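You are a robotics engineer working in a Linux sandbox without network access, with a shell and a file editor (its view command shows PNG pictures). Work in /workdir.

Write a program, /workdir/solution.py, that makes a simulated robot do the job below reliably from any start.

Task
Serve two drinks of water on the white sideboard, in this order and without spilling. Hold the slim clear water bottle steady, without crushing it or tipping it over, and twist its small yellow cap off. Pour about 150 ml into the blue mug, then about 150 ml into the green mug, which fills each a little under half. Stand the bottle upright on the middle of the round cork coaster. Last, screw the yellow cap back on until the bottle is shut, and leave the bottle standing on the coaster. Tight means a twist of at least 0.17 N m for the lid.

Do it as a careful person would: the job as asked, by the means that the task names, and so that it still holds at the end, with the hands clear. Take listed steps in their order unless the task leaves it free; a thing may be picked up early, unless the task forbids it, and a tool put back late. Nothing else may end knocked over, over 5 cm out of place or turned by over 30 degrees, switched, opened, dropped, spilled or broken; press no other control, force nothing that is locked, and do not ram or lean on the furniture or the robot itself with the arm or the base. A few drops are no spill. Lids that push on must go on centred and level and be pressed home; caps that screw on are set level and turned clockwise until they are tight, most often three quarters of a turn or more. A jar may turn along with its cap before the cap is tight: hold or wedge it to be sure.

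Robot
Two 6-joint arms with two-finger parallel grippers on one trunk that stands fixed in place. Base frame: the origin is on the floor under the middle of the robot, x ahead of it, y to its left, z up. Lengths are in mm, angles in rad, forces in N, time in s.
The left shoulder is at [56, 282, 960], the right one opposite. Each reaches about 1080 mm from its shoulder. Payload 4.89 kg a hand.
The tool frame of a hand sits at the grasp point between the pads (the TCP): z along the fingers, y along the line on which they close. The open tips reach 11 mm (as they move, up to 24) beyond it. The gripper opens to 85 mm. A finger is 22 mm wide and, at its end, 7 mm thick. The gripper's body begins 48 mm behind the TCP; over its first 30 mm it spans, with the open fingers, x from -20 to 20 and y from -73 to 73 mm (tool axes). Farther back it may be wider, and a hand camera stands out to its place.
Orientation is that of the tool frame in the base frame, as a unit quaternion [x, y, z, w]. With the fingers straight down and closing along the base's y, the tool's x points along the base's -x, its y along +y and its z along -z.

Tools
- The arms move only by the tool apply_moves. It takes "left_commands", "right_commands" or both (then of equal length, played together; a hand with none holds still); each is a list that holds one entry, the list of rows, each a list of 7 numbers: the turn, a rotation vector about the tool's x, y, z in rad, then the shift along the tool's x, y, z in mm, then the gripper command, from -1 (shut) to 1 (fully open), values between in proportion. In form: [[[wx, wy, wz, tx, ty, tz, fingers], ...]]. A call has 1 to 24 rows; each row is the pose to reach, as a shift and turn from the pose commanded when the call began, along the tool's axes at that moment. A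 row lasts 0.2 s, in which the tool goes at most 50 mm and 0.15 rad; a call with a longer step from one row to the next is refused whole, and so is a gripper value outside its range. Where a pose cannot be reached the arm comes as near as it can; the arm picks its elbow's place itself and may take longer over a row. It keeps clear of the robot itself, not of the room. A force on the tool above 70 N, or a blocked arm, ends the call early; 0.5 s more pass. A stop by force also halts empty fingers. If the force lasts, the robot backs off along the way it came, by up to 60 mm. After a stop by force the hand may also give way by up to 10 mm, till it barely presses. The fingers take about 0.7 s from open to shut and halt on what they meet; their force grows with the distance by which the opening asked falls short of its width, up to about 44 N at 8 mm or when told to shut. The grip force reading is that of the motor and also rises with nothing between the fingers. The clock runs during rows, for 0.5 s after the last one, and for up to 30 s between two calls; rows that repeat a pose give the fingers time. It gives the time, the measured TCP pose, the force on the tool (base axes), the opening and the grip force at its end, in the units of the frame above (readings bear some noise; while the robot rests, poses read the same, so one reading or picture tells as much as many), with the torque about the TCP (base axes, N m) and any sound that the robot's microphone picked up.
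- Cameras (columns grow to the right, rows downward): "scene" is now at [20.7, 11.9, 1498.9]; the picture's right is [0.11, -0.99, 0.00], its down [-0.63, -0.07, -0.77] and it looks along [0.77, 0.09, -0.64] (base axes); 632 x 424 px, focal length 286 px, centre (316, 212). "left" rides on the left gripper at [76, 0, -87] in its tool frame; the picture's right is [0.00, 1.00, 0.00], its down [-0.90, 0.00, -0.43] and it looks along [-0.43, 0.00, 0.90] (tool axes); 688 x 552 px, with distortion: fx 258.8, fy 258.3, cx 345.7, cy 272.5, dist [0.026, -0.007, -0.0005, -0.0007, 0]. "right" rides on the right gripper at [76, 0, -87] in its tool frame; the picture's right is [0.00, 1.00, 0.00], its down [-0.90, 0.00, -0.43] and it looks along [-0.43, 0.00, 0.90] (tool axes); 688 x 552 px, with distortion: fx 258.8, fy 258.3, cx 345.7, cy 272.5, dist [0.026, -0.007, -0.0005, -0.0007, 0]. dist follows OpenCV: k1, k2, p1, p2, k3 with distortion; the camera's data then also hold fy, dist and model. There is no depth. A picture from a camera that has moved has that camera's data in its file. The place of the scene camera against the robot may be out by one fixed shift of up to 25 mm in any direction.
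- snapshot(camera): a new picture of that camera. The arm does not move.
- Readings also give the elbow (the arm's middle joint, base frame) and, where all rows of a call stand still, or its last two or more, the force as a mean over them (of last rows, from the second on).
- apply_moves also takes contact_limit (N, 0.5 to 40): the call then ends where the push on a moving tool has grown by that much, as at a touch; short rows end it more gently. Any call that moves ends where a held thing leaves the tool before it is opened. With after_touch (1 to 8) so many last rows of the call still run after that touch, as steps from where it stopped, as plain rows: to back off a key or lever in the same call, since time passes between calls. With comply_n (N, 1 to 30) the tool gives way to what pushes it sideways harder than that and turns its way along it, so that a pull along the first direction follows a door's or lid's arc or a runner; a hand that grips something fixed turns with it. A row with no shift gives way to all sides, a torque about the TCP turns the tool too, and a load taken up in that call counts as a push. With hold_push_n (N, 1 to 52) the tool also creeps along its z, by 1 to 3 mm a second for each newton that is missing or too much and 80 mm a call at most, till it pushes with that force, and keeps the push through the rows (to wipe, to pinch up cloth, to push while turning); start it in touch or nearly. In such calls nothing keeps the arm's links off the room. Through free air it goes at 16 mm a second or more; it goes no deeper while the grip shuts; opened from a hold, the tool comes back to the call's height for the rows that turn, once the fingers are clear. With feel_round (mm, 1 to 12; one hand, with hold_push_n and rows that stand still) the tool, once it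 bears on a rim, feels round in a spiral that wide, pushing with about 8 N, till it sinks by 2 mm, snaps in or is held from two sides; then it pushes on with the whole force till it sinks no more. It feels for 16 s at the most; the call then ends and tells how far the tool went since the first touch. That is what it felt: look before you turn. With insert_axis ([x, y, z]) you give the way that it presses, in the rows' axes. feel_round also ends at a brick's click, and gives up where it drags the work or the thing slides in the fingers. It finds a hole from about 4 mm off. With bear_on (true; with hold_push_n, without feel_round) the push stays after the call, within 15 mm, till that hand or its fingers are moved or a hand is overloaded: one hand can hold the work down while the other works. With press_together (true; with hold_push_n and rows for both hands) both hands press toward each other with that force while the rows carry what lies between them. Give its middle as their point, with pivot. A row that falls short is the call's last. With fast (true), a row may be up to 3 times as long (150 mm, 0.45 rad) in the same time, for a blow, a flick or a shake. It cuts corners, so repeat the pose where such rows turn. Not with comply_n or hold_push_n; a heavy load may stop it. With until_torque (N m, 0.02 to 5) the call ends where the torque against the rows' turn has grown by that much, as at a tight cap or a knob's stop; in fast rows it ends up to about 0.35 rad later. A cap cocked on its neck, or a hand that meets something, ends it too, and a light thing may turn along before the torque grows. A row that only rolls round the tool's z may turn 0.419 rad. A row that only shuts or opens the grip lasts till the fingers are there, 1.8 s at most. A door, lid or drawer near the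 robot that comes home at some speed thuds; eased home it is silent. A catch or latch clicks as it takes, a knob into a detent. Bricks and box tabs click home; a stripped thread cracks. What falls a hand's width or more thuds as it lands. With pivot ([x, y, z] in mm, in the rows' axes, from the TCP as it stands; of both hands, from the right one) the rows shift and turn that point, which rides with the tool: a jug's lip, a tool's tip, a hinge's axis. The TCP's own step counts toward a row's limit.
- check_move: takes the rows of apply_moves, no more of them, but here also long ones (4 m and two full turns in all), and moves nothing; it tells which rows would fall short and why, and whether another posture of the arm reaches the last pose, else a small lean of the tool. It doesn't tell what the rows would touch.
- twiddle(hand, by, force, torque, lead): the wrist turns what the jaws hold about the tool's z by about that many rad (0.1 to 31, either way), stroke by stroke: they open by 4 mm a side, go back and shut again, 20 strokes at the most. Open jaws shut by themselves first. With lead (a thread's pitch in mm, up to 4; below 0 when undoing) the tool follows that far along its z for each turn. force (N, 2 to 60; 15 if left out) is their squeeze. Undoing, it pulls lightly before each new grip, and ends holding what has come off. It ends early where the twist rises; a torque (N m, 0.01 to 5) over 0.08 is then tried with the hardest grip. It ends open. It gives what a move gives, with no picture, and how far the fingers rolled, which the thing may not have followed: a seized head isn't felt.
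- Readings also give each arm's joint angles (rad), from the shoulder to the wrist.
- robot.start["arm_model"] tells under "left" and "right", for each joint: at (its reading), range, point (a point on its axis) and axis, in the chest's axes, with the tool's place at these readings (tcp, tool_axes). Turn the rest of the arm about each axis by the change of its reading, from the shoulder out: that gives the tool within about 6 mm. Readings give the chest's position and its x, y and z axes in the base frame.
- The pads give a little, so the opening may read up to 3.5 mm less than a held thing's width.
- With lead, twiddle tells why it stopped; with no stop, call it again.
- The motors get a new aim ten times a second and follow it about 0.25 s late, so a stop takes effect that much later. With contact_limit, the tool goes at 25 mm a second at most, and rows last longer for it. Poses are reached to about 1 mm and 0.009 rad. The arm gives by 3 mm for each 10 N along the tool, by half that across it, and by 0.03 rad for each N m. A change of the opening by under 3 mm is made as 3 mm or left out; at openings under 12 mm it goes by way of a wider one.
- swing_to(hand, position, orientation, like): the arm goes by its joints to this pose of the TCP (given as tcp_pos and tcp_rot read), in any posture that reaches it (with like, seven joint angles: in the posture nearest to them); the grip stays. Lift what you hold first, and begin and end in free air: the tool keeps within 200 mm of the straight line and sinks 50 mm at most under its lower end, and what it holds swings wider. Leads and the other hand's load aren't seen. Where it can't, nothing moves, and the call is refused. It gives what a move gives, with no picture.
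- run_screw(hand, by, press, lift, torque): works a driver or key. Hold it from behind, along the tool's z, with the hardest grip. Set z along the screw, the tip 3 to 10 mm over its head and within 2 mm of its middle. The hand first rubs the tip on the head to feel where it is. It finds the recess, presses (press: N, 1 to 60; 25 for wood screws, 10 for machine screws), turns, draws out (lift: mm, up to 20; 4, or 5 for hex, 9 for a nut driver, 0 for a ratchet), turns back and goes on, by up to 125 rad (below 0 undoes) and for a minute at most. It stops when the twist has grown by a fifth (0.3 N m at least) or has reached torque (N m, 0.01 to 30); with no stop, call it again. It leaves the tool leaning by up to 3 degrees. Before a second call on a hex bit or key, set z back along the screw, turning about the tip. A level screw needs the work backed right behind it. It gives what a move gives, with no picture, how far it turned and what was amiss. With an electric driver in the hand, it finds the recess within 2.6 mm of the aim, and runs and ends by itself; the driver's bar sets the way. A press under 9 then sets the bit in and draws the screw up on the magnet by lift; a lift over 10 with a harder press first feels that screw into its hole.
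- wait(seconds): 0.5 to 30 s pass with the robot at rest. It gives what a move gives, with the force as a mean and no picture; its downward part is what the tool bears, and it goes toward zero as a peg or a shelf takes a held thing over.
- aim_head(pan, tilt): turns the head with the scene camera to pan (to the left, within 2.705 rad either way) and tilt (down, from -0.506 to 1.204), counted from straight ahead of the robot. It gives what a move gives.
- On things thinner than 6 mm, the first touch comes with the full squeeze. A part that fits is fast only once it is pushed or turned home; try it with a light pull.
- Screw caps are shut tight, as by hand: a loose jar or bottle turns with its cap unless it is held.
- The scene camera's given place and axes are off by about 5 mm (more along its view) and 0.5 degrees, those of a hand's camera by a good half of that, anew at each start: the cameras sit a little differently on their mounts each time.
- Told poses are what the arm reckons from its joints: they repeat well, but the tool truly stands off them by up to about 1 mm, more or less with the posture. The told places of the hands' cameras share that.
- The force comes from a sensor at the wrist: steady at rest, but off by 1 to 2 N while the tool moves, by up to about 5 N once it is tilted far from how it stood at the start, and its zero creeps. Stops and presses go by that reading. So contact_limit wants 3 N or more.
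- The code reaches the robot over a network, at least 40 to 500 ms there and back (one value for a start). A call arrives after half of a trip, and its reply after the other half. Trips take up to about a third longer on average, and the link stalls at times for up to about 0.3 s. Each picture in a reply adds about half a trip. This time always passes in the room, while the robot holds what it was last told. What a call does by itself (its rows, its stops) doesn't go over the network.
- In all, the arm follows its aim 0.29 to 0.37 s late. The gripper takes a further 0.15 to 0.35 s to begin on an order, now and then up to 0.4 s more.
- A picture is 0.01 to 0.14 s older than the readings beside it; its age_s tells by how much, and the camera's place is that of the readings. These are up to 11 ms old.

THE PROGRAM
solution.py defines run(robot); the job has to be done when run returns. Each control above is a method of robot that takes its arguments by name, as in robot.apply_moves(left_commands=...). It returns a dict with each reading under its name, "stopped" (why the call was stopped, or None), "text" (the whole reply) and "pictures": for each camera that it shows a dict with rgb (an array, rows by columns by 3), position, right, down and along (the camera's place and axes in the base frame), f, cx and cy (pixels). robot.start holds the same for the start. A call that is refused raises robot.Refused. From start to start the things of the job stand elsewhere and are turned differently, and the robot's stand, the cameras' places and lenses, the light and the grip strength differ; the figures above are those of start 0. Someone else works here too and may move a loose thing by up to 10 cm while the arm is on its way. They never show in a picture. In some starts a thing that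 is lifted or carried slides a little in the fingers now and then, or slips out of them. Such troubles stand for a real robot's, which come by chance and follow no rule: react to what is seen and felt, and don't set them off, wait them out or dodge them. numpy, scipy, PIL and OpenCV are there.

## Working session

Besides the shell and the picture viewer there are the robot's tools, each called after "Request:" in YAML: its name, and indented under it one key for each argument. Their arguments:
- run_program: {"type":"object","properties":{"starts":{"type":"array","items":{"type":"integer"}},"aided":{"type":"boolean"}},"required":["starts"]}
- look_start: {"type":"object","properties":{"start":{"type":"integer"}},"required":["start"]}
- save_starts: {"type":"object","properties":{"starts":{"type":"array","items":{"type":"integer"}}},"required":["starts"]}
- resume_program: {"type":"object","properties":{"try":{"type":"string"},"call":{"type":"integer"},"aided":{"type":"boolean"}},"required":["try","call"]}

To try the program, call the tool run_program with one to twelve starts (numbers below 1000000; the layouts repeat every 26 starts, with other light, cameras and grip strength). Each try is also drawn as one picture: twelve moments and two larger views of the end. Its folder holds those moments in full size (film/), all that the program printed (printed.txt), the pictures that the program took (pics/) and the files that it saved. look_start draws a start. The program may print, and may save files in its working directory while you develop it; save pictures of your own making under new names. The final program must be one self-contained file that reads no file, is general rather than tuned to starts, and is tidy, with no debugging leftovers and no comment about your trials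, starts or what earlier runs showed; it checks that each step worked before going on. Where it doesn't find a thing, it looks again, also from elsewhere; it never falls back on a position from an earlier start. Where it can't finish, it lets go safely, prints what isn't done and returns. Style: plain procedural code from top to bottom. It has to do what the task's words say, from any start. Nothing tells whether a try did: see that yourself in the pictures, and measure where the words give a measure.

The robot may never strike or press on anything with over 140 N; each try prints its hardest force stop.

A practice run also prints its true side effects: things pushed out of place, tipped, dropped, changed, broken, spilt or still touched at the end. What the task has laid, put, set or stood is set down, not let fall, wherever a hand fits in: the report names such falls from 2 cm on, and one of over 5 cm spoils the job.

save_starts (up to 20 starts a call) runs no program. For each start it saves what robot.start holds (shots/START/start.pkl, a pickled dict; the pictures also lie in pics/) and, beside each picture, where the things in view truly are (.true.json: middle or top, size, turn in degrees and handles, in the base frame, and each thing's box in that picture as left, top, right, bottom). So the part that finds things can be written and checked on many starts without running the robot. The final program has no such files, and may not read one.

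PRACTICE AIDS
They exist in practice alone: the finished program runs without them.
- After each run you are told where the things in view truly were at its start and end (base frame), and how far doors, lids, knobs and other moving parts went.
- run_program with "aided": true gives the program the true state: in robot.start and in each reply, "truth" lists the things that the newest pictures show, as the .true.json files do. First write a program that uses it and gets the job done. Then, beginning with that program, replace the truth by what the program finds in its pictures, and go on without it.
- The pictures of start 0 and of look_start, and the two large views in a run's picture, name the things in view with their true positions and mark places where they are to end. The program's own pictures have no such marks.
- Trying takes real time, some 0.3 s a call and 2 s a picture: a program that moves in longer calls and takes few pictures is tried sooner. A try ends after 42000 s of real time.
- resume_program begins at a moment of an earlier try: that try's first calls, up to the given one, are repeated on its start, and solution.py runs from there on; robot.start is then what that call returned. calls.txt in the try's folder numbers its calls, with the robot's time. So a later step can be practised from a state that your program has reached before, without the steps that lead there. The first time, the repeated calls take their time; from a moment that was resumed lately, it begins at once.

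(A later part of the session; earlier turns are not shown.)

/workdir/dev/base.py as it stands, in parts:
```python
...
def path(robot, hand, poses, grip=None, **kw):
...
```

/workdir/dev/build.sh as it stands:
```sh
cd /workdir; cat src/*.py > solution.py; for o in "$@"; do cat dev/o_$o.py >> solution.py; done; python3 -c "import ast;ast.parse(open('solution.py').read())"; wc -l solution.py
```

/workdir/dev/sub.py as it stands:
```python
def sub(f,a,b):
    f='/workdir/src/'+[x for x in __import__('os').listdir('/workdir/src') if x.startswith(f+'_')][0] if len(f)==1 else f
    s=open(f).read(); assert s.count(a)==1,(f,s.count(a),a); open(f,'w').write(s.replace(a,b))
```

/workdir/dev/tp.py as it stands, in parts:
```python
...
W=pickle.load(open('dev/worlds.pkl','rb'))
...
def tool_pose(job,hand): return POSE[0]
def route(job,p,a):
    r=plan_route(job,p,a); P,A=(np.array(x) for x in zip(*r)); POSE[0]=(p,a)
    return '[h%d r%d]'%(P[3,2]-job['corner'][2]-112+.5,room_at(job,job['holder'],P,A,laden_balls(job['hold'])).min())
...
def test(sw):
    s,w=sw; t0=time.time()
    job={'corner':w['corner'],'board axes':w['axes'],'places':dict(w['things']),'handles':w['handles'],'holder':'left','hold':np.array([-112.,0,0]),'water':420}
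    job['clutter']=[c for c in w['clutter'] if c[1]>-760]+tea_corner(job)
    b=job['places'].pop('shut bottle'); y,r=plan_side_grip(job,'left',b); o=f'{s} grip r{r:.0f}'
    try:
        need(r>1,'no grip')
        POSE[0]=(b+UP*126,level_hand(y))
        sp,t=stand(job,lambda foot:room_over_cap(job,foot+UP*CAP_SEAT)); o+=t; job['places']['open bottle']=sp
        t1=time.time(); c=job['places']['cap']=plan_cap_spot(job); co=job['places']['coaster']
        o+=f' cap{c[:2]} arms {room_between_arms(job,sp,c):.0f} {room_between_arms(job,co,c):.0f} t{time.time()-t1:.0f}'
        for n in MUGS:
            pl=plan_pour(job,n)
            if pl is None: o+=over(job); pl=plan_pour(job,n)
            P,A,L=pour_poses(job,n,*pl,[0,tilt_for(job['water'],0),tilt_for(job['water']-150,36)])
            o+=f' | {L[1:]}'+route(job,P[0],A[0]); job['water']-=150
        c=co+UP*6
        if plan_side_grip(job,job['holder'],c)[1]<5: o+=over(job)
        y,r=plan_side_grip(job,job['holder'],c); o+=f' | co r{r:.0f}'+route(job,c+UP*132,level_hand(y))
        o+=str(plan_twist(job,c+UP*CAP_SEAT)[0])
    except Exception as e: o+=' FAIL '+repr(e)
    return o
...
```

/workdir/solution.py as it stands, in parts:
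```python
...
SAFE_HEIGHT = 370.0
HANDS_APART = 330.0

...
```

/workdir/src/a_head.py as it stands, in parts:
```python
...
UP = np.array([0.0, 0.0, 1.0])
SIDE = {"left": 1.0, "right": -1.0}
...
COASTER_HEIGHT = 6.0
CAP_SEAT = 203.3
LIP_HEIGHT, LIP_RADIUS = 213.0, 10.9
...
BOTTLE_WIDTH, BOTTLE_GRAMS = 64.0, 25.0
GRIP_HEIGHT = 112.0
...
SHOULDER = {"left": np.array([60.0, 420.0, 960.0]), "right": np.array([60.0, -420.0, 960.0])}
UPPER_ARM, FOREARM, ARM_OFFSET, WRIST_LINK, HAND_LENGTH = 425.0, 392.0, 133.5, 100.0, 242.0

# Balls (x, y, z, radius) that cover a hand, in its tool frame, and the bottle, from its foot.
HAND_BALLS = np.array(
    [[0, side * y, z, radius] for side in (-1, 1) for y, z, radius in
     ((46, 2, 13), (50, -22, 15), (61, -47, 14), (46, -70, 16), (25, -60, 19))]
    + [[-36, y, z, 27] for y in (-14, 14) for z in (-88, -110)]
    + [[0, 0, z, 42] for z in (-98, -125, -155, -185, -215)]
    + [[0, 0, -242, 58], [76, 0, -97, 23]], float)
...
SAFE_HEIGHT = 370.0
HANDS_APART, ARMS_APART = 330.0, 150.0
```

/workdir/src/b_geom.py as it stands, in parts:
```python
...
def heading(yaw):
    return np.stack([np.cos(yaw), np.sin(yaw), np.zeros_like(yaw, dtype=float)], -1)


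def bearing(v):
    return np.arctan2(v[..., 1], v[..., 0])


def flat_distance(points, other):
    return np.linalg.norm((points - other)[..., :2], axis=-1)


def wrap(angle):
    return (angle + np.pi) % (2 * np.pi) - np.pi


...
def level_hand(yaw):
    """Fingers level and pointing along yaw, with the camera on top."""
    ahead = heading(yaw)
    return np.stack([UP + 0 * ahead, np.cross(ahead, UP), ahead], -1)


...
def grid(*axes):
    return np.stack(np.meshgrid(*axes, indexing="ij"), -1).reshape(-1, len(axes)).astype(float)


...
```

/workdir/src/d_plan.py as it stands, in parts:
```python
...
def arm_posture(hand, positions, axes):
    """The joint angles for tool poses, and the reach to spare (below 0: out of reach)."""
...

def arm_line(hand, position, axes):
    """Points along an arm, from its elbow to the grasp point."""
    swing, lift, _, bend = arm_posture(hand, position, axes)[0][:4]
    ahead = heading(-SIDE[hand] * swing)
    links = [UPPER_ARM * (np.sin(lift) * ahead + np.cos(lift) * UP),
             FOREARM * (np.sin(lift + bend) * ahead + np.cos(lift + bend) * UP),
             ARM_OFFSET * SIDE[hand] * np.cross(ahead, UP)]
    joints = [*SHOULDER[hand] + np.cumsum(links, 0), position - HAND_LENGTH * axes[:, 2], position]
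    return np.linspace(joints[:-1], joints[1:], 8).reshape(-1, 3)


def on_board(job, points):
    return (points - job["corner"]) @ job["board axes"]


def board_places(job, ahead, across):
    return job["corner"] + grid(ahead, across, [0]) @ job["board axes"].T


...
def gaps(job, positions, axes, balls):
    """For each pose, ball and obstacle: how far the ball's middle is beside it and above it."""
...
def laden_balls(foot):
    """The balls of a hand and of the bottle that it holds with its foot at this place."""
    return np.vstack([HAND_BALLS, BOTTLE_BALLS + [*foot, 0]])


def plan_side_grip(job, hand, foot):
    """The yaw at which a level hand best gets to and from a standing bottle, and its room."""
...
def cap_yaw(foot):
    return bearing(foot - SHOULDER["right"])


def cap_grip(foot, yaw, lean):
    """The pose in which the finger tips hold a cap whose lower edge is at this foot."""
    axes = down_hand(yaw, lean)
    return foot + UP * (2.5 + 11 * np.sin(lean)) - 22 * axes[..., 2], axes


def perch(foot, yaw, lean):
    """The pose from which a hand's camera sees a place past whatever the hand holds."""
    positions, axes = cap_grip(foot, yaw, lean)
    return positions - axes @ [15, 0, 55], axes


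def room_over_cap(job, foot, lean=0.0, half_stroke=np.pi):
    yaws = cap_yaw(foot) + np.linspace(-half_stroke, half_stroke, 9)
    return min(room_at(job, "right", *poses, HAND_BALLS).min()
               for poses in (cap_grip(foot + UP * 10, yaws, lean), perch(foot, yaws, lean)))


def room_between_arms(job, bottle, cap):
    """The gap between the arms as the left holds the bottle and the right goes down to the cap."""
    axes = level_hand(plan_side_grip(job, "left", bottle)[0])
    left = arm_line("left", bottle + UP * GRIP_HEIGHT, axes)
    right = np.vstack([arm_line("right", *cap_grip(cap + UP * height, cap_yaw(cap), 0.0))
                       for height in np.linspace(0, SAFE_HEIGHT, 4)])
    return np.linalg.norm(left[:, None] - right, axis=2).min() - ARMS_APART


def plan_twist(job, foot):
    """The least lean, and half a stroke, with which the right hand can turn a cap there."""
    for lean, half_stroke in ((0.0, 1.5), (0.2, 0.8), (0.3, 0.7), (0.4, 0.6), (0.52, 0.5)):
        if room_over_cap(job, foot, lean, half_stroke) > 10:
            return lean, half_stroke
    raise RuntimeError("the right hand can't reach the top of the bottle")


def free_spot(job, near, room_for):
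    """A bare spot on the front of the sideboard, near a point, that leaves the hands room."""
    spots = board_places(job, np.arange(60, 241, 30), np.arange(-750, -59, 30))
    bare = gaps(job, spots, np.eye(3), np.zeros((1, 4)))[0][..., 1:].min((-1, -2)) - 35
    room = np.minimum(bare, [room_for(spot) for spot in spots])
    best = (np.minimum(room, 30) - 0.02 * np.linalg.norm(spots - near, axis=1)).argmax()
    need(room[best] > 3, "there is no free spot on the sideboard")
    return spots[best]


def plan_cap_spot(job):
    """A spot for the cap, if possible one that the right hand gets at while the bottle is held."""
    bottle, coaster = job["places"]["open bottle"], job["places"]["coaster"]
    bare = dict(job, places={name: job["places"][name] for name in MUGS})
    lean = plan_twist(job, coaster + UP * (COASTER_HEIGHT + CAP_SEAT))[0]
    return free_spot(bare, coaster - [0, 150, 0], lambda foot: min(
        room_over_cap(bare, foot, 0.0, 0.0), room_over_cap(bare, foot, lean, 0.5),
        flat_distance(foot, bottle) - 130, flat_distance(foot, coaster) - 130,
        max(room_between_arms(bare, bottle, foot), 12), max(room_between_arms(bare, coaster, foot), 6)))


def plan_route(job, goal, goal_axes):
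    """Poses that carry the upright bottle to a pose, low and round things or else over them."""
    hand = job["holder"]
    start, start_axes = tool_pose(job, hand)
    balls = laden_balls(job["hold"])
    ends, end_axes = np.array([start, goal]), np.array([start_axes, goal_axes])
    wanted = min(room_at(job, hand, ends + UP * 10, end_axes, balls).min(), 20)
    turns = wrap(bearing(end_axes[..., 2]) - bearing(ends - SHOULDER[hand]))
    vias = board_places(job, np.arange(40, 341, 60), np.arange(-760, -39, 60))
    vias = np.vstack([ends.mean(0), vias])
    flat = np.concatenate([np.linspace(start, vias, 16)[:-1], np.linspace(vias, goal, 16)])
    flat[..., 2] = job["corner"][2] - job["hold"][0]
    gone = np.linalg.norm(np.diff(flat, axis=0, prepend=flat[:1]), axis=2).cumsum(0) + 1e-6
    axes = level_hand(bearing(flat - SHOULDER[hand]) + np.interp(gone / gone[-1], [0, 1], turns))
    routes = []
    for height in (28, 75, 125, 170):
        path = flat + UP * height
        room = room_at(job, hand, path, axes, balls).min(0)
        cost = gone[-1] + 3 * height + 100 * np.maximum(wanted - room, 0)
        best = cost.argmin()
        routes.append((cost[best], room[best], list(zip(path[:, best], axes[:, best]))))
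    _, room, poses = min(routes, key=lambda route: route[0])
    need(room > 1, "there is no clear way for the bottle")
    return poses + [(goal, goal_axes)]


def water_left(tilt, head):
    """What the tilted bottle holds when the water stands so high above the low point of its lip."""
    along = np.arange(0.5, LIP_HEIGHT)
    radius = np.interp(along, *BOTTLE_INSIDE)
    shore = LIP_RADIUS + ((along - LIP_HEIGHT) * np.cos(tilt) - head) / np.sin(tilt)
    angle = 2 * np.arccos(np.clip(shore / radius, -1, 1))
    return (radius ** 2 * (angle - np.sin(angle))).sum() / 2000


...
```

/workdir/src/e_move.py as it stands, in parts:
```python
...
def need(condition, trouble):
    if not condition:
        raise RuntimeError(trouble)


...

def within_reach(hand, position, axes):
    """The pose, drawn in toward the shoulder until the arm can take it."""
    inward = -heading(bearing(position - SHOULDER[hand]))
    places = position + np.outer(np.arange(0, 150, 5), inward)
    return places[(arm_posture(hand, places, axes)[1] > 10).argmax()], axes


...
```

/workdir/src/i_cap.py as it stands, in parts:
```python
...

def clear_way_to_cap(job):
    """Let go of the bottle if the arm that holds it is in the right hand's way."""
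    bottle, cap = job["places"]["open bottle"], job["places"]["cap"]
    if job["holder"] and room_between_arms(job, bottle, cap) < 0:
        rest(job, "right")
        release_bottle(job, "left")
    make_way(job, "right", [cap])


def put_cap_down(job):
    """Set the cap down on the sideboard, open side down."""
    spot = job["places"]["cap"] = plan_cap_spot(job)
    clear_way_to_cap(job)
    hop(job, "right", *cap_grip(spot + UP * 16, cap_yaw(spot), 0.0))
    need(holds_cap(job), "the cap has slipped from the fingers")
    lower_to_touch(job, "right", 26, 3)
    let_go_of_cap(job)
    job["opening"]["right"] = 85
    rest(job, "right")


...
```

```bash
cd /workdir && cat > /tmp/e.py <<'E'
import sys; sys.path.insert(0,'dev'); from sub import sub
s=open('src/d_plan.py').read()
def rep(s,a,b,new):
    i=s.index(a); j=s.index(b); return s[:i]+new+s[j:]
s=rep(s,'def arm_line','def on_board','''def arm_balls(hand, position, axes):
    """The middles and the radii of balls that cover an arm from its elbow on."""
    swing, lift, _, bend = arm_posture(hand, position, axes)[0][:4]
    ahead = heading(-SIDE[hand] * swing)
    links = [UPPER_ARM * (np.sin(lift) * ahead + np.cos(lift) * UP),
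             FOREARM * (np.sin(lift + bend) * ahead + np.cos(lift + bend) * UP),
             ARM_OFFSET * SIDE[hand] * np.cross(ahead, UP)]
    joints = [*SHOULDER[hand] + np.cumsum(links, 0), position - HAND_LENGTH * axes[:, 2]]
    arm = np.linspace(joints[:-1], joints[1:], 8).reshape(-1, 3)
    return (np.vstack([arm, position + HAND_BALLS[:, :3] @ axes.T]),
            np.r_[np.full(len(arm), ARM_RADIUS), HAND_BALLS[:, 3]])


''')
s=rep(s,'def room_between_arms','def plan_twist','''def room_between_arms(job, bottle, cap):
    """The gap between the arms as the left holds the bottle and the right goes down to the cap."""
    axes = level_hand(plan_side_grip(job, "left", bottle)[0])
    left, left_radii = arm_balls("left", bottle + UP * GRIP_HEIGHT, axes)
    way_down = [arm_balls("right", *cap_grip(cap + UP * height, cap_yaw(cap), 0.0))
                for height in np.linspace(0, SAFE_HEIGHT, 12)]
    return min((np.linalg.norm(right[:, None] - left, axis=2) - left_radii - radii[:, None]).min()
               for right, radii in way_down) - 5


''')
s=rep(s,'def plan_cap_spot','def plan_route','''def plan_cap_spot(job):
    """A spot for the cap, if possible one that the right hand gets at while the bottle is held."""
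    bottle, coaster = job["places"]["open bottle"], job["places"]["coaster"]
    posts = [[*on_board(job, foot)[:2], 0, 0, BOTTLE_WIDTH / 2, LIP_HEIGHT] for foot in (bottle, coaster)]
    crowded = dict(job, clutter=job["clutter"] + posts)
    lean = plan_twist(job, coaster + UP * (COASTER_HEIGHT + CAP_SEAT))[0]
    return free_spot(job, coaster - [0, 150, 0], lambda foot: min(
        room_over_cap(crowded, foot, 0.0, 0.0), room_over_cap(crowded, foot, lean, 0.5),
        max(room_between_arms(job, bottle, foot), 8), max(room_between_arms(job, coaster, foot), 4)))


''')
s=s.replace('np.arange(60, 241, 30), np.arange(-750, -59, 30)','np.arange(50, 241, 30), np.arange(-810, -59, 30)')
open('src/d_plan.py','w').write(s)
sub('a','HANDS_APART, ARMS_APART = 330.0, 150.0','HANDS_APART = 330.0')
sub('a','''100.0, 242.0
''','''100.0, 242.0
ARM_RADIUS = 65.0
''')
sub('i','''    spot = job["places"]["cap"] = plan_cap_spot(job)''','''    job["places"].pop("cap", None)
    spot = job["places"]["cap"] = plan_cap_spot(job)''')
E
python3 /tmp/e.py; time python3 dev/tp.py | cut -c1-230 | sed 's/|.*co r/co r/' | head -30
```

```text
0 grip r103 spot[683.  52.] r29[h28 r52] cap[ 765. -212.] arms 154 31 t4 co r58[h28 r18]0.0
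1 grip r36 spot[645.  35.] r31[h125 r29] cap[ 681. -293.] arms 192 19 t4 co r58[h125 r19]0.0
2 grip r72 spot[ 721. -127.] r30[h125 r29] cap[ 722. -397.] arms 119 35 t4 co r26[h28 r18]0.0
3 grip r93 spot[663.  59.] r44[h28 r87] cap[ 616. -449.] arms 375 35 t4 co r58[h28 r18]0.0
4 grip r74 spot[711.  14.] r33[h28 r68] cap[ 731. -255.] arms 140 25 t4 co r42[h28 r10]0.0
5 grip r110 spot[ 768. -145.] r31[h125 r30] cap[ 713. -416.] arms 97 -13 t4 co r47[h125 r19]0.0
6 grip r70 spot[731. -16.] r33[h28 r75] cap[ 686. -193.] arms 58 57 t4 co r35[h28 r18]0.3
7 grip r102 spot[701.  20.] r31[h75 r23] cap[ 734. -308.] arms 197 28 t4 co r58[h28 r18]0.0
8 grip r21 spot[674.  73.] r28[h28 r22] cap[ 680. -407.] arms 347 35 t4 co r31[h28 r18]0.0
9 grip r139 spot[688.  41.] r35[h28 r95] cap[ 808. -244.] arms 193 38 t4 co r46[h28 r18]0.0
10 grip r43 spot[ 707. -154.] r30[h125 r33] cap[ 642. -423.] arms 118 58 t4 co r31[h28 r18]0.0
11 grip r115 spot[663.  64.] r39[h28 r52] cap[ 676. -386.] arms 318 18 t4 co r58[h125 r19]0.0
12 grip r32 spot[699.  -6.] r44[h28 r20] cap[ 677. -456.] arms 318 -45 t4 co r34[h28 r18]0.0
13 grip r15 spot[739. -75.] r30[h75 r22] cap[ 838. -154.] arms 42 -20 t4 co r58[h125 r18]0.0
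14 grip r11 spot[707.  -9.] r32[h75 r23] cap[ 677. -368.] arms 212 20 t4 co r21[h28 r18]0.0
15 grip r156 spot[ 736. -114.] r31[h125 r29] cap[ 726. -386.] arms 125 21 t4 co r31[h28 r18]0.0
16 grip r99 spot[ 749. -296.] r45[h125 r28] cap[ 720. -446.] arms 25 136 t4 co r35[h28 r18]0.0
17 grip r63 spot[681.  24.] r43[h28 r26] cap[ 731. -152.] arms 62 38 t4 co r18[h28 r11]0.4
18 grip r73 spot[648.  91.] r38[h28 r53] cap[ 647. -360.] arms 318 44 t4 co r32[h125 r19]0.0
19 grip r113 spot[694.  29.] r38[h28 r52] cap[ 716. -276.] arms 176 56 t4 co r58[h28 r18]0.0
20 grip r100 spot[ 726. -379.] r22[h75 r11] cap[ 848. -140.] arms -3 88 t4 FAIL RuntimeError('there is no clear way for the bottle')
21 grip r49 spot[ 743. -130.] r49[h28 r21] cap[ 680. -279.] arms 36 161 t4 co r58[h28 r18]0.0
22 grip r32 spot[ 742. -312.] r67[h75 r29] cap[ 748. -432.] arms 16 82 t4 co r32[h28 r11]0.0
23 grip r126 spot[681.  47.] r36[h28 r35] cap[ 674. -463.] arms 377 26 t4 co r32[h28 r19]0.0
24 grip r54 spot[ 676. -104.] r30[h125 r29] cap[748. 113.] arms 19 -55 t2 co r58[h28 r18]0.0
25 grip r116 spot[ 787. -174.] r35[h75 r30] cap[ 637. -461.] arms 124 -12 t2 co r47[h28 r11]0.0
real	0m52.150s
user	1m34.669s
sys	0m2.620s
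```

```bash
cd /workdir && ls runs/019_start103 runs/019_start103/pics | head -30; cat dev/top.py | head -30; ls runs | head -40 | tr '\n' ' '
```

```text
runs/019_start103:
calls.txt
film
film.png
log.jsonl
pics
printed.txt
solution.py

runs/019_start103/pics:
000_left.json
000_left.png
000_right.json
000_right.png
000_scene.json
000_scene.png
003_left.json
003_left.png
004_right.json
004_right.png
008_left.json
008_left.png
009_right.json
009_right.png
016_left.json
016_left.png
017_right.json
017_right.png
020_left.json
020_left.png
import sys,glob; sys.path.insert(0,'dev')
from cam import *
M=np.zeros((7*290,4*520,3),'uint8')
for s in range(26):
    d=[g for g in glob.glob(f'runs/0*_start{s}') if g[5:8] in('008','009','010')][0]
    c,r,t=pickle.load(open(d+'/s2l.pkl','rb')); c2,_,t2=pickle.load(open(d+'/s2r.pkl','rb'))
    zt=t[0]['foot_top_z'][0]
    a=plane(c,[0,0,zt],np.array([0,-1,0.]),np.array([1.,0,0]),(-560,100),(500,1200),.4,0)
    b=plane(c2,[0,0,zt],np.array([0,-1,0.]),np.array([1.,0,0]),(100,720),(500,1200),.4,0)
    im=np.hstack([a,b]).copy()
    for x in t2:
        if 'size' in x and x['foot_top_z'][0]<zt+5:
            cv2.circle(im,(int((560-x['centre'][1])*.4),int((1200-x['centre'][0])*.4)),int(x['size'][1]*.2),(255,0,0),1)
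            if s==1: print(x)
    cv2.putText(im,str(s),(5,25),0,.8,(255,255,0),2)
    M[290*(s//4):290*(s//4)+im.shape[0],520*(s%4):520*(s%4)+im.shape[1]]=im
Image.fromarray(M).save('/tmp/m.png')
003_start0 004_start0 005_start0 005_start1 005_start2 005_start3 006_start0 007_start0 008_start0 008_start1 008_start10 008_start11 008_start2 008_start3 008_start4 008_start5 008_start6 008_start7 008_start8 008_start9 009_start12 009_start13 009_start14 009_start15 009_start16 009_start17 009_start18 009_start19 009_start20 009_start21 009_start22 009_start23 010_start24 010_start25 011_start0 011_start12 011_start17 011_start3 012_start0 012_start12 
```

```bash
cd /workdir && cat > /tmp/t.py <<'E'
import sys; sys.argv=['x']
src=open('dev/tp.py').read().split("if __name__")[0]
exec(src)
print(test((20,W[20])))
E
python3 /tmp/t.py | head
```

```text
20 grip r100 spot[ 726. -379.] r22[h75 r11] cap[ 848. -140.] arms -3 88 t2 FAIL RuntimeError('there is no clear way for the bottle')
```

```bash
cd /workdir && cat > /tmp/t.py <<'E'
import sys; sys.argv=['x']
src=open('dev/tp.py').read().split("if __name__")[0]
exec(src)
_r=room_at
def room_at(job,hand,p,a,b):
    r=_r(job,hand,p,a,b)
    if r.ndim==2 and r.shape[0]==31:
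        k=r.min(0).argmax(); print(p[0,k],p[15,k],p[-1,k],r[:,k]); print('   ',arm_posture(hand,p[:,k],a[:,k])[1])
    return r
print(test((20,W[20])))
E
python3 /tmp/t.py | tail -9
```

```text
[ 726. -379.  969.] [963. 208. 969.] [1033.  264.  969.] [ 20.  16. -12. -24. -30. -17.  -1.  16.  36.  65.  76.  68.  53.  20.  -8. -14. -15. -16. -17. -16. -15. -14. -12.  -9.  -6.  -2.   1.   5.  10.  14.  19.]
    [ 20.  40.  58.  75.  90. 104. 116. 126. 134. 140. 145. 147. 147. 145. 141. 136. 132. 128. 124. 120. 116. 112. 108. 104. 100.  96.  92.  88.  84.  80.  76.]
[ 726. -379. 1016.] [ 963.  208. 1016.] [1033.  264. 1016.] [ 12.  29.  10. -18. -21.  -9.   4.  37.  72.  94.  82.  68.  56.  21.  -5. -10. -12. -12. -13. -12. -12. -10.  -8.  -6.  -4.  -1.   2.   6.  10.  14.  19.]
    [ 12.  32.  50.  67.  82.  95. 107. 117. 125. 131. 135. 138. 138. 136. 132. 127. 123. 119. 115. 111. 107. 104. 100.  96.  92.  88.  84.  80.  76.  72.  68.]
[ 726. -379. 1066.] [ 879.  -57. 1066.] [1033.  264. 1066.] [ 1. 10. 20. 29. 34. 30. 30. 30. 31. 35. 44. 50. 60. 74. 91. 83. 73. 64. 55. 46. 36. 31. 33. 34. 30. 29. 29. 29. 29. 30. 39.]
    [ 1. 10. 20. 29. 37. 45. 52. 59. 65. 71. 76. 81. 85. 88. 91. 93. 95. 96. 96. 96. 95. 94. 92. 90. 86. 83. 78. 74. 68. 62. 56.]
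[ 726. -379. 1111.] [ 879.  -57. 1111.] [1033.  264. 1111.] [-12.  -2.   7.  16.  24.  32.  39.  46.  52.  57.  62.  67.  71.  74.  77.  79.  74.  64.  55.  46.  36.  31.  33.  40.  47.  55.  65.  60.  54.  49.  42.]
    [-12.  -2.   7.  16.  24.  32.  39.  46.  52.  57.  62.  67.  71.  74.  77.  79.  81.  82.  82.  82.  81.  80.  78.  76.  73.  69.  65.  60.  54.  49.  42.]
20 grip r100 spot[ 726. -379.] r22[h75 r11] cap[ 848. -140.] arms -3 88 t2 FAIL RuntimeError('there is no clear way for the bottle')
```

```bash
cd /workdir && cat > /tmp/e.py <<'E'
import sys; sys.path.insert(0,'dev'); from sub import sub
def rep(s,a,b,new):
    i=s.index(a); j=s.index(b); return s[:i]+new+s[j:]
s=open('src/e_move.py').read(); s=rep(s,'def within_reach','def hop',''); open('src/e_move.py','w').write(s)
s=open('src/d_plan.py').read()
s=s.replace('def arm_balls(','''def within_reach(hand, positions, axes):
    """The poses, drawn in toward the shoulder until the arm can take them."""
    step = -5 * heading(bearing(positions - SHOULDER[hand]))
    spare = arm_posture(hand, positions + np.multiply.outer(np.arange(30), step), axes)[1]
    return positions + (spare > 10).argmax(0)[..., None] * step, axes


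def arm_balls(''')
s=rep(s,'def free_spot','def plan_cap_spot','''def free_spot(job, near, room_for):
    """A bare spot on the front of the sideboard, near a point, that leaves the hands room."""
    spots = board_places(job, np.arange(45, 241, 15), np.arange(-840, -59, 15))
    bare = gaps(job, spots, np.eye(3), np.zeros((1, 4)))[0][..., 1:].min((-1, -2))
    room = np.minimum(np.minimum(bare, on_board(job, spots)[:, 0]) - 35, 25)
    detour = 0.02 * flat_distance(spots, near)
    checked = set()
    while (best := np.where(room > 3, room - detour, -np.inf).argmax()) not in checked:
        room[best] = min(room[best], room_for(spots[best]))
        checked.add(best)
    need(room[best] > 3, "there is no free spot on the sideboard")
    return spots[best]


''')
s=rep(s,'def plan_route','def water_left','''def plan_route(job, goal, goal_axes):
    """Poses that carry the upright bottle to a pose, low and round things or else over them."""
    hand = job["holder"]
    start, start_axes = tool_pose(job, hand)
    balls = laden_balls(job["hold"])
    ends, end_axes = np.array([start, goal]), np.array([start_axes, goal_axes])
    wanted = min(room_at(job, hand, ends + UP * 10, end_axes, balls).min(), 20)
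    turns = wrap(bearing(end_axes[..., 2]) - bearing(ends - SHOULDER[hand]))
    vias = board_places(job, np.arange(40, 341, 60), np.arange(-760, -39, 60))
    vias = np.vstack([ends.mean(0), vias])
    paths = np.concatenate([np.linspace(start, vias, 16)[:-1], np.linspace(vias, goal, 16)])
    paths = np.pad(paths, [(2, 2), (0, 0), (0, 0)], mode="edge")
    gone = flat_distance(np.diff(paths, axis=0, prepend=paths[:1]), 0).cumsum(0) + 1e-6
    axes = level_hand(bearing(paths - SHOULDER[hand]) + np.interp(gone / gone[-1], [0, 1], turns))
    routes = []
    for height in (28, 75, 125, 170):
        level = job["corner"][2] - job["hold"][0] + height
        paths[..., 2] = np.pad(np.full(len(paths) - 4, level), 3, mode="linear_ramp",
                               end_values=ends[:, 2])[1:-1, None]
        reached = within_reach(hand, paths, axes)[0]
        room = room_at(job, hand, reached, axes, balls).min(0)
        cost = gone[-1] + 3 * height + 100 * np.maximum(wanted - room, 0)
        best = cost.argmin()
        routes.append((cost[best], room[best], list(zip(reached[:, best], axes[:, best]))))
    _, room, poses = min(routes, key=lambda route: route[0])
    need(room > 1, "there is no clear way for the bottle")
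    return poses + [(goal, goal_axes)]


''')
open('src/d_plan.py','w').write(s)
E
python3 /tmp/e.py; python3 --version; time python3 dev/tp.py | cut -c1-230 | sed 's/ | \[2.\. 1.\.\]//; s/ | \[17\. 14\.\]//' | head -30
```

```text
Python 3.13.15
0 grip r103 spot[694.  38.] r29[h28 r36] cap[ 746. -213.] arms 131 29 t0[h28 r13][h28 r13] | co r58[h28 r18]0.0
1 grip r36 spot[653.  51.] r31[h125 r29] cap[ 762. -254.] arms 186 52 t4[h28 r13][h125 r8] | co r58[h125 r18]0.0
2 grip r72 spot[ 791. -142.] r30[h75 r28] cap[ 717. -397.] arms 86 39 t9[h125 r13][h125 r13] | co r26[h28 r18]0.0
3 grip r93 spot[675.  73.] r28[h28 r87] cap[ 613. -433.] arms 374 22 t7[h28 r12][h125 r13] | co r58[h28 r18]0.0
4 grip r74 spot[721.  15.] r25[h28 r58] cap[ 728. -271.] arms 154 40 t7[h28 r12][h125 r10] | co r42[h28 r10]0.0
5 grip r110 spot[ 793. -144.] r30[h125 r18] cap[ 709. -431.] arms 96 0 t7[h28 r13][h125 r11] | co r47[h125 r11]0.0
6 grip r70 spot[727.  -1.] r29[h28 r75] cap[ 712. -180.] arms 51 28 t2[h28 r13][h28 r13] | co r35[h28 r18]0.3
7 grip r102 spot[711.  21.] r31[h75 r23] cap[ 743. -292.] arms 179 11 t7[h125 r8][h125 r13] | co r58[h28 r18]0.0
8 grip r21 spot[ 807. -195.] r27[h75 r25] cap[ 675. -392.] arms 62 21 t7[h75 r13][h125 r13] | co r31[h28 r18]0.0
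9 grip r139 spot[698.  40.] r29[h28 r89] cap[ 820. -230.] arms 181 38 t2[h28 r13][h125 r13] | co r46[h28 r18]0.0
10 grip r43 spot[ 792. -141.] r29[h75 r28] cap[ 637. -408.] arms 72 50 t9[h75 r13][h125 r13] | co r31[h28 r18]0.0
11 grip r115 spot[673.  64.] r32[h28 r43] cap[ 671. -386.] arms 317 21 t8[h28 r13][h28 r13] | co r58[h125 r18]0.0
12 grip r32 spot[724.  -9.] r27[h28 r27] cap[ 687. -458.] arms 316 -36 t9[h28 r13][h125 r13] OVER spot[ 671. -335.] r29[h28 r18] | co r34[h28 r18]0.0
13 grip r15 spot[747. -59.] r31[h125 r30] cap[ 850. -168.] arms 47 -25 t10[h28 r13][h28 r13] | co r58[h125 r18]0.0
14 grip r11 spot[718.   5.] r26[h75 r29] cap[ 686. -369.] arms 203 23 t1[h125 r13][h125 r9] | co r21[h28 r13]0.0
15 grip r156 spot[745. -99.] r28[h125 r29] cap[ 723. -401.] arms 134 36 t6[h28 r13][h75 r8] | co r31[h75 r18]0.0
16 grip r99 spot[ 818. -265.] r40[h125 r24] cap[ 715. -371.] arms 13 62 t6[h125 r13][h125 r13] | co r35[h28 r18]0.0
17 grip r63 spot[690.  40.] r28[h28 r23] cap[ 787. -161.] arms 111 29 t1[h28 r13][h125 r11] | co r18[h28 r11]0.4
18 grip r73 spot[658.  91.] r32[h28 r50] cap[ 701. -378.] arms 340 34 t1[h28 r13][h28 r10] | co r32[h125 r10]0.0
19 grip r113 spot[704.  28.] r32[h28 r48] cap[ 715. -245.] arms 143 26 t0[h28 r13][h125 r13] | co r58[h28 r17]0.0
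20 grip r100 spot[ 739. -124.] r30[h28 r15] cap[ 721. -349.] arms 102 199 t9[h28 r13][h125 r13] | co r58[h125 r18]0.0
21 grip r49 spot[ 768. -100.] r32[h28 r21] cap[ 690. -234.] arms 25 116 t1[h28 r13][h28 r13] | co r58[h28 r18]0.0
22 grip r32 spot[ 767. -311.] r51[h75 r29] cap[ 743. -432.] arms -3 82 t6[h125 r13][h125 r11] | co r32[h28 r11]0.0
23 grip r126 spot[691.  47.] r29[h28 r26] cap[ 669. -463.] arms 376 30 t5[h28 r11][h125 r11] OVER spot[ 733. -179.] r30[h28 r18] | co r32[h28 r19]0.0
24 grip r54 spot[ 701. -102.] r27[h125 r29] cap[ 695. -388.] arms 130 -4 t6[h125 r9][h125 r13] | co r58[h28 r18]0.0
25 grip r116 spot[ 785. -144.] r25[h75 r21] cap[ 631. -475.] arms 113 2 t4[h28 r13] OVER spot[ 677. -163.] r30[h28 r18][h28 r11] | co r47[h28 r11]0.0
real	1m7.703s
user	2m3.343s
sys	0m4.649s
```

```bash
cd /workdir && cat >> dev/sub.py <<'E'
def rep(f,a,b,new):
    "replace from marker a up to (not including) marker b (None: end of file)"
    f='/workdir/src/'+[x for x in __import__('os').listdir('/workdir/src') if x.startswith(f+'_')][0]
    s=open(f).read(); i=s.index(a); j=len(s) if b is None else s.index(b,i+1); open(f,'w').write(s[:i]+new+s[j:])
E
cat > /tmp/e.py <<'E'
import sys; sys.path.insert(0,'dev'); from sub import sub,rep
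rep('d','def arm_balls','def on_board','''def arm_balls(hand, positions, axes):
    """For each pose, the middles of balls that cover the arm from its elbow on, and their radii."""
    swing, lift, _, bend = arm_posture(hand, positions, axes)[0].T[:4, :, None]
    ahead = heading(-SIDE[hand] * swing[:, 0])
    links = [UPPER_ARM * (np.sin(lift) * ahead + np.cos(lift) * UP),
             FOREARM * (np.sin(lift + bend) * ahead + np.cos(lift + bend) * UP),
             ARM_OFFSET * SIDE[hand] * np.cross(ahead, UP)]
    joints = [*SHOULDER[hand] + np.cumsum(links, 0), positions - HAND_LENGTH * axes[..., 2]]
    arm = np.hstack(np.linspace(joints[:-1], joints[1:], 8, axis=2))
    middles = np.hstack([arm, positions[:, None] + HAND_BALLS[:, :3] @ np.swapaxes(axes, 1, 2)])
    return middles, np.r_[np.full(arm.shape[1], ARM_RADIUS), HAND_BALLS[:, 3]]


''')
rep('d','def room_between_arms','def plan_twist','''def room_between_arms(job, bottle, cap, lean):
    """The gap between the arms as the left holds the bottle and the right goes down to the cap."""
    axes = level_hand(plan_side_grip(job, "left", bottle)[0])
    left, radii = arm_balls("left", bottle[None] + UP * GRIP_HEIGHT, axes[None])
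    heights, turns = grid(np.linspace(-55, SAFE_HEIGHT, 9), [-0.5, 0, 0.5]).T
    yaws = cap_yaw(cap) + turns * (heights > -20)
    right = arm_balls("right", *perch(cap + np.outer(heights, UP), yaws, lean))[0]
    return (np.linalg.norm(right[:, :, None] - left, axis=-1) - radii - radii[:, None]).min() - 8


''')
sub('d','''        max(room_between_arms(job, bottle, foot), 8), max(room_between_arms(job, coaster, foot), 4)))''','''        max(room_between_arms(job, bottle, foot, 0.0), 8),
        max(room_between_arms(job, coaster, foot, lean), 4)))''')
sub('i','def clear_way_to_cap(job):','def clear_way_to_cap(job, lean):')
sub('i','room_between_arms(job, bottle, cap) < 0','room_between_arms(job, bottle, cap, lean) < 0')
sub('i','''plan_cap_spot(job)
    clear_way_to_cap(job)''','''plan_cap_spot(job)
    clear_way_to_cap(job, 0.0)''')
sub('i','''        clear_way_to_cap(job)''','''        clear_way_to_cap(job, lean)''')
sub('/workdir/dev/tp.py','{room_between_arms(job,sp,c):.0f} {room_between_arms(job,co,c):.0f}','{room_between_arms(job,sp,c,0.):.0f} {room_between_arms(job,co,c,plan_twist(job,co+UP*209)[0]):.0f}')
E
python3 /tmp/e.py; time python3 dev/tp.py | cut -c1-230 | sed 's/ | .*co r/ co r/' | head -30
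```

```text
0 grip r103 spot[694.  38.] r29[h28 r36] cap[ 760. -212.] arms 131 29 t0 co r58[h28 r18]0.0
1 grip r36 spot[653.  51.] r31[h125 r29] cap[ 762. -254.] arms 181 43 t3 co r58[h125 r18]0.0
2 grip r72 spot[ 791. -142.] r30[h75 r28] cap[ 717. -397.] arms 88 27 t7 co r26[h28 r18]0.0
3 grip r93 spot[675.  73.] r28[h28 r87] cap[ 613. -433.] arms 371 17 t5 co r58[h28 r18]0.0
4 grip r74 spot[721.  15.] r25[h28 r58] cap[ 728. -271.] arms 150 28 t6 co r42[h28 r10]0.0
5 grip r110 spot[ 793. -144.] r30[h125 r18] cap[ 709. -431.] arms 98 -9 t6 co r47[h125 r11]0.0
6 grip r70 spot[727.  -1.] r29[h28 r75] cap[ 742. -183.] arms 51 27 t1 co r35[h28 r18]0.3
7 grip r102 spot[711.  21.] r31[h75 r23] cap[ 731. -324.] arms 206 34 t6 co r58[h28 r18]0.0
8 grip r21 spot[ 807. -195.] r27[h75 r25] cap[ 675. -392.] arms 60 18 t5 co r31[h28 r18]0.0
9 grip r139 spot[698.  40.] r29[h28 r89] cap[ 789. -241.] arms 168 28 t1 co r46[h28 r18]0.0
10 grip r43 spot[ 792. -141.] r29[h75 r28] cap[ 637. -408.] arms 68 30 t7 co r31[h28 r18]0.0
11 grip r115 spot[673.  64.] r32[h28 r43] cap[ 671. -386.] arms 314 11 t6 co r58[h125 r18]0.0
12 grip r32 spot[724.  -9.] r27[h28 r27] cap[ 687. -458.] arms 314 -29 t8 co r34[h28 r18]0.0
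13 grip r15 spot[747. -59.] r31[h125 r30] cap[ 850. -168.] arms 30 -23 t8 co r58[h125 r18]0.0
14 grip r11 spot[718.   5.] r26[h75 r29] cap[ 685. -384.] arms 216 25 t3 co r21[h28 r13]0.0
15 grip r156 spot[745. -99.] r28[h125 r29] cap[ 723. -401.] arms 138 28 t5 co r31[h75 r18]0.0
16 grip r99 spot[ 818. -265.] r40[h125 r24] cap[ 715. -386.] arms 14 73 t5 co r35[h28 r18]0.0
17 grip r63 spot[690.  40.] r28[h28 r23] cap[ 772. -163.] arms 95 37 t1 co r18[h28 r11]0.4
18 grip r73 spot[658.  91.] r32[h28 r50] cap[ 701. -378.] arms 336 30 t0 co r32[h125 r10]0.0
19 grip r113 spot[704.  28.] r32[h28 r48] cap[ 730. -247.] arms 144 30 t0 co r58[h75 r18]0.0
20 grip r100 spot[ 739. -124.] r30[h28 r15] cap[ 721. -349.] arms 99 195 t7 co r58[h125 r18]0.0
21 grip r49 spot[ 768. -100.] r32[h28 r21] cap[ 690. -249.] arms 26 123 t1 co r58[h28 r18]0.0
22 grip r32 spot[ 767. -311.] r51[h75 r29] cap[ 743. -432.] arms -4 79 t5 co r32[h28 r11]0.0
23 grip r126 spot[691.  47.] r29[h28 r26] cap[ 669. -463.] arms 373 15 t4 co r32[h28 r19]0.0
24 grip r54 spot[ 701. -102.] r27[h125 r29] cap[ 695. -388.] arms 126 -8 t5 co r58[h28 r18]0.0
25 grip r116 spot[ 785. -144.] r25[h75 r21] cap[ 631. -475.] arms 112 -2 t4 co r47[h28 r11]0.0
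real	1m0.815s
user	1m51.690s
sys	0m4.326s
```

```bash
cd /workdir; sh dev/build.sh dry log
```

```text
1453 solution.py
```

Request:
run_program:
  starts: [103,39,48,111]

```text
start 103: the program ran to its end; ended at 413 s after 227 calls; force stops 0; side effects: none; picture: runs/020_start103/film.png
truly, at the start (base frame, mm): still water bottle middle [967.0, 196.0, 923.0], turned -160.0 degrees; mug middle [698.0, -29.0, 864.0], turned 8.0 degrees; mug middle [843.0, -323.0, 864.0], turned 72.0 degrees; coaster middle [689.0, -356.0, 820.0], turned 140.0 degrees
truly, at the end (base frame, mm): still water bottle middle [688.0, -357.0, 929.0], turned -134.0 degrees; mug middle [698.0, -29.0, 864.0], turned 8.0 degrees; mug middle [843.0, -323.0, 864.0], turned 72.0 degrees; coaster middle [689.0, -356.0, 820.0], turned 140.0 degrees; water jug middle [711.0, -782.0, 922.0], turned -95.0 degrees; flask cup middle [917.0, -730.0, 1049.0], turned -95.0 degrees; lid middle [688.0, -357.0, 1033.0], turned -146.0 degrees; kettle lid middle [753.0, -981.0, 1031.0], turned to -0.0 degrees (shut 0.0, open 82.0); sugar bowl lid middle [740.0, -624.0, 853.0], turned -5.0 degrees; sugar bowl middle [740.0, -624.0, 849.0], turned -5.0 degrees
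truly, parts that move: spray bottle trigger turns from 0 (shut) to 20 (open) degrees: -0 at the start, -0 to -0 on the way, -0 at the end; top sideboard drawer slides from 0 (shut) to 338 (open) mm: 0 at the start, 0 to 0 on the way, 0 at the end; kettle lid turns from 0 (shut) to 82 (open) degrees: -0 at the start, -0 to -0 on the way, -0 at the end

start 39: the program ran to its end; ended at 589 s after 284 calls; force stops 0; side effects: none; picture: runs/020_start39/film.png
truly, at the start (base frame, mm): still water bottle middle [876.0, 370.0, 933.0], turned 105.0 degrees; mug middle [711.0, 351.0, 874.0], turned -12.0 degrees; mug middle [828.0, 28.0, 874.0], turned -156.0 degrees; coaster middle [772.0, -279.0, 829.0], turned 157.0 degrees; lid middle [876.0, 370.0, 1036.0], turned 105.0 degrees
truly, at the end (base frame, mm): still water bottle middle [768.0, -281.0, 939.0], turned 89.0 degrees; mug middle [711.0, 351.0, 874.0], turned -12.0 degrees; mug middle [828.0, 28.0, 874.0], turned -156.0 degrees; coaster middle [772.0, -280.0, 829.0], turned 157.0 degrees; lid middle [768.0, -281.0, 1042.0], turned 125.0 degrees
truly, parts that move: spray bottle trigger turns from 0 (shut) to 20 (open) degrees: -0 at the start, -0 to -0 on the way, -0 at the end; top sideboard drawer slides from 0 (shut) to 338 (open) mm: 0 at the start, 0 to 0 on the way, 0 at the end; kettle lid turns from 0 (shut) to 82 (open) degrees: -0 at the start, -0 to -0 on the way, -0 at the end
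at 187 ['grip_cap', 'settle', 'travel'] Trouble: the right hand fell short
at 209 ['close_bottle', 'set_cap_on'] Trouble: the cap has slid in the fingers
at 211 ['free_cap_hand', 'put_cap_down', 'lower_to_touch'] Trouble: the right hand felt nothing under its load

start 48: the program ran to its end; ended at 531 s after 256 calls; force stops 0; side effects: none; picture: runs/020_start48/film.png
truly, at the start (base frame, mm): still water bottle middle [923.0, 257.0, 917.0], turned -134.0 degrees; mug middle [784.0, 135.0, 858.0], turned -27.0 degrees; mug middle [776.0, -34.0, 858.0], turned -135.0 degrees; coaster middle [822.0, -215.0, 814.0], turned -77.0 degrees
truly, at the end (base frame, mm): still water bottle middle [820.0, -210.0, 923.0], turned -150.0 degrees; mug middle [784.0, 135.0, 858.0], turned -27.0 degrees; mug middle [776.0, -34.0, 858.0], turned -135.0 degrees; coaster middle [823.0, -215.0, 814.0], turned -77.0 degrees; water jug middle [865.0, -627.0, 916.0], turned -87.0 degrees
truly, parts that move: spray bottle trigger turns from 0 (shut) to 20 (open) degrees: -0 at the start, -0 to -0 on the way, -0 at the end; top sideboard drawer slides from 0 (shut) to 338 (open) mm: 0 at the start, 0 to 0 on the way, 0 at the end
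at 175 ['close_bottle', 'set_cap_on'] Trouble: the cap has slid in the fingers

start 111: the program ran to its end; ended at 610 s after 286 calls; force stops 0; side effects: none; picture: runs/020_start111/film.png
truly, at the start (base frame, mm): still water bottle middle [867.0, 362.0, 917.0], turned -63.0 degrees; mug middle [993.0, 221.0, 858.0], turned 72.0 degrees; mug middle [753.0, 162.0, 858.0], turned 21.0 degrees; coaster middle [816.0, -171.0, 814.0], turned 42.0 degrees; lid middle [867.0, 362.0, 1021.0], turned -63.0 degrees
truly, at the end (base frame, mm): still water bottle middle [817.0, -171.0, 923.0], turned -82.0 degrees; mug middle [993.0, 221.0, 858.0], turned 72.0 degrees; mug middle [753.0, 162.0, 858.0], turned 21.0 degrees; coaster middle [816.0, -171.0, 814.0], turned 42.0 degrees; lid middle [817.0, -171.0, 1030.0], turned -179.0 degrees
truly, parts that move: spray bottle trigger turns from 0 (shut) to 20 (open) degrees: -0 at the start, -0 to -0 on the way, -0 at the end; top sideboard drawer slides from 0 (shut) to 338 (open) mm: 0 at the start, 0 to 0 on the way, 0 at the end
at 165 ['close_bottle'] Trouble: the cap doesn't go over the neck
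at 200 ['close_bottle'] Trouble: the cap doesn't go over the neck
at 233 ['close_bottle'] Trouble: the cap doesn't go over the neck
at 282 ['take_bottle', 'grip_bottle', 'measure_hold'] Trouble: the bottle has slipped in the fingers
Not done: screw the cap on, leave the bottle on the coaster
```

```bash
cd /workdir; dev/l 020_start111 140 168 | head -50
```

```text
140 grip_afresh/grip_bottle/measure_hold l snap
    find ['open bottle'] [-1.0, 0.1, -112.2]
    plan_twist [] [0.0, 1.5]
141 close_bottle/look_again l snap
142 close_bottle/look_again r snap
    find ['coaster'] [817.7, -168.5, 810.3]
    find ['green mug'] None
    find ['green mug'] None
    find ['blue mug'] None
    find ['blue mug'] None
    find ['cap'] [733.0, -322.3, 810.3]
143 views_from_above/hop r t252.9 [823.5,-181.5,1099.3] F[0.3,-0.3,0.5] Tz0.02 g50.4/0.1  
144 close_bottle/sight_neck/views_from_above r snap
145 sight_neck/views_from_above r t258.5 [817.8,-153.1,1098.7] F[0.0,0.1,0.6] Tz0.0 g50.4/0.1  
146 sight_neck/views_from_above r t259.7 [814.8,-153.3,1099.4] F[0.4,-0.5,0.1] Tz0.01 g50.4/0.0  
147 close_bottle/sight_neck/views_from_above r snap
148 views_from_above/hop r t265.5 [747.1,-328.1,1023.2] F[0.2,-0.2,0.7] Tz0.02 g50.4/0.1  
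149 views_from_above/hop r t267.0 [747.0,-327.2,889.8] F[0.1,-0.1,0.5] Tz0.0 g50.4/0.2  
150 set_cap_on/pick_cap_up/views_from_above r snap
151 pick_cap_up/views_from_above r t269.9 [744.6,-313.3,889.7] F[0.4,-0.4,0.4] Tz-0.01 g50.4/0.1  
152 set_cap_on/pick_cap_up/views_from_above r snap
    find ['cap'] [731.9, -323.7, 811.8]
153 set_cap_on/pick_cap_up r t272.1 [732.2,-323.6,866.5] F[0.3,-0.2,0.4] Tz-0.01 g50.4/0.0  
154 grip_cap/settle r t273.7 [731.8,-323.6,836.1] F[0.6,0.0,0.7] Tz0.0 g50.4/0.1  
155 pick_cap_up/grip_cap/set_fingers r t275.4 [731.8,-323.6,836.0] F[-0.1,0.1,0.6] Tz0.01 g36.4/0.1  
156 pick_cap_up/grip_cap/set_fingers r t277.1 [731.8,-323.6,836.1] F[0.3,0.1,0.9] Tz0.0 g31.3/19.7  
157 set_cap_on/pick_cap_up/cap_in_fingers r snap
    find ['cap'] [731.6, -323.1, 811.8]
158 set_cap_on/hop r t282.8 [799.7,-158.3,1140.0] F[-0.1,-0.1,0.1] Tz0.01 g31.3/19.0  
159 set_cap_on/hop r t284.0 [815.0,-154.8,1098.5] F[0.4,0.1,0.5] Tz0.0 g31.3/18.4  
160 close_bottle/set_cap_on/cap_in_fingers r snap
    find ['cap'] [814.4, -154.9, 1074.0]
161 close_bottle/set_cap_on r t285.7 [817.4,-168.7,1057.6] F[0.4,-0.2,0.7] Tz0.01 g31.3/19.4  
162 set_cap_on/settle r t287.0 [818.5,-168.4,1057.6] F[-0.1,-0.1,0.5] Tz0.03 g31.3/18.6  
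163 close_bottle/set_cap_on/lower_to_touch r t290.7 [818.6,-168.8,1048.8] F[0.1,-0.5,1.4] Tz0.0 g31.3/18.6 STOP 16  force 
164 close_bottle/set_cap_on/press_down r t293.0 [818.4,-168.8,1048.7] F[-0.2,-0.5,5.9] Tz0.0 g31.3/19.0  
165 close_bottle/set_cap_on/press_down r t310.0 [819.6,-171.2,1048.8] F[-2.5,3.1,6.4] Tz0.04 g31.3/18.8  
    plan_twist [] [0.0, 1.5]
    free_spot [] [731.0, -323.6, 810.3]
166 put_cap_down/hop r t318.4 [734.1,-326.0,972.8] F[0.2,-0.1,0.3] Tz0.01 g31.3/18.3  
167 put_cap_down/hop r t319.9 [731.3,-323.2,851.2] F[0.3,-0.1,0.5] Tz0.02 g31.3/19.1  
168 free_cap_hand/put_cap_down/lower_to_touch r t323.8 [731.4,-323.3,836.3] F[0.3,0.2,1.0] Tz0.02 g31.3/18.4 STOP 17  force 
```

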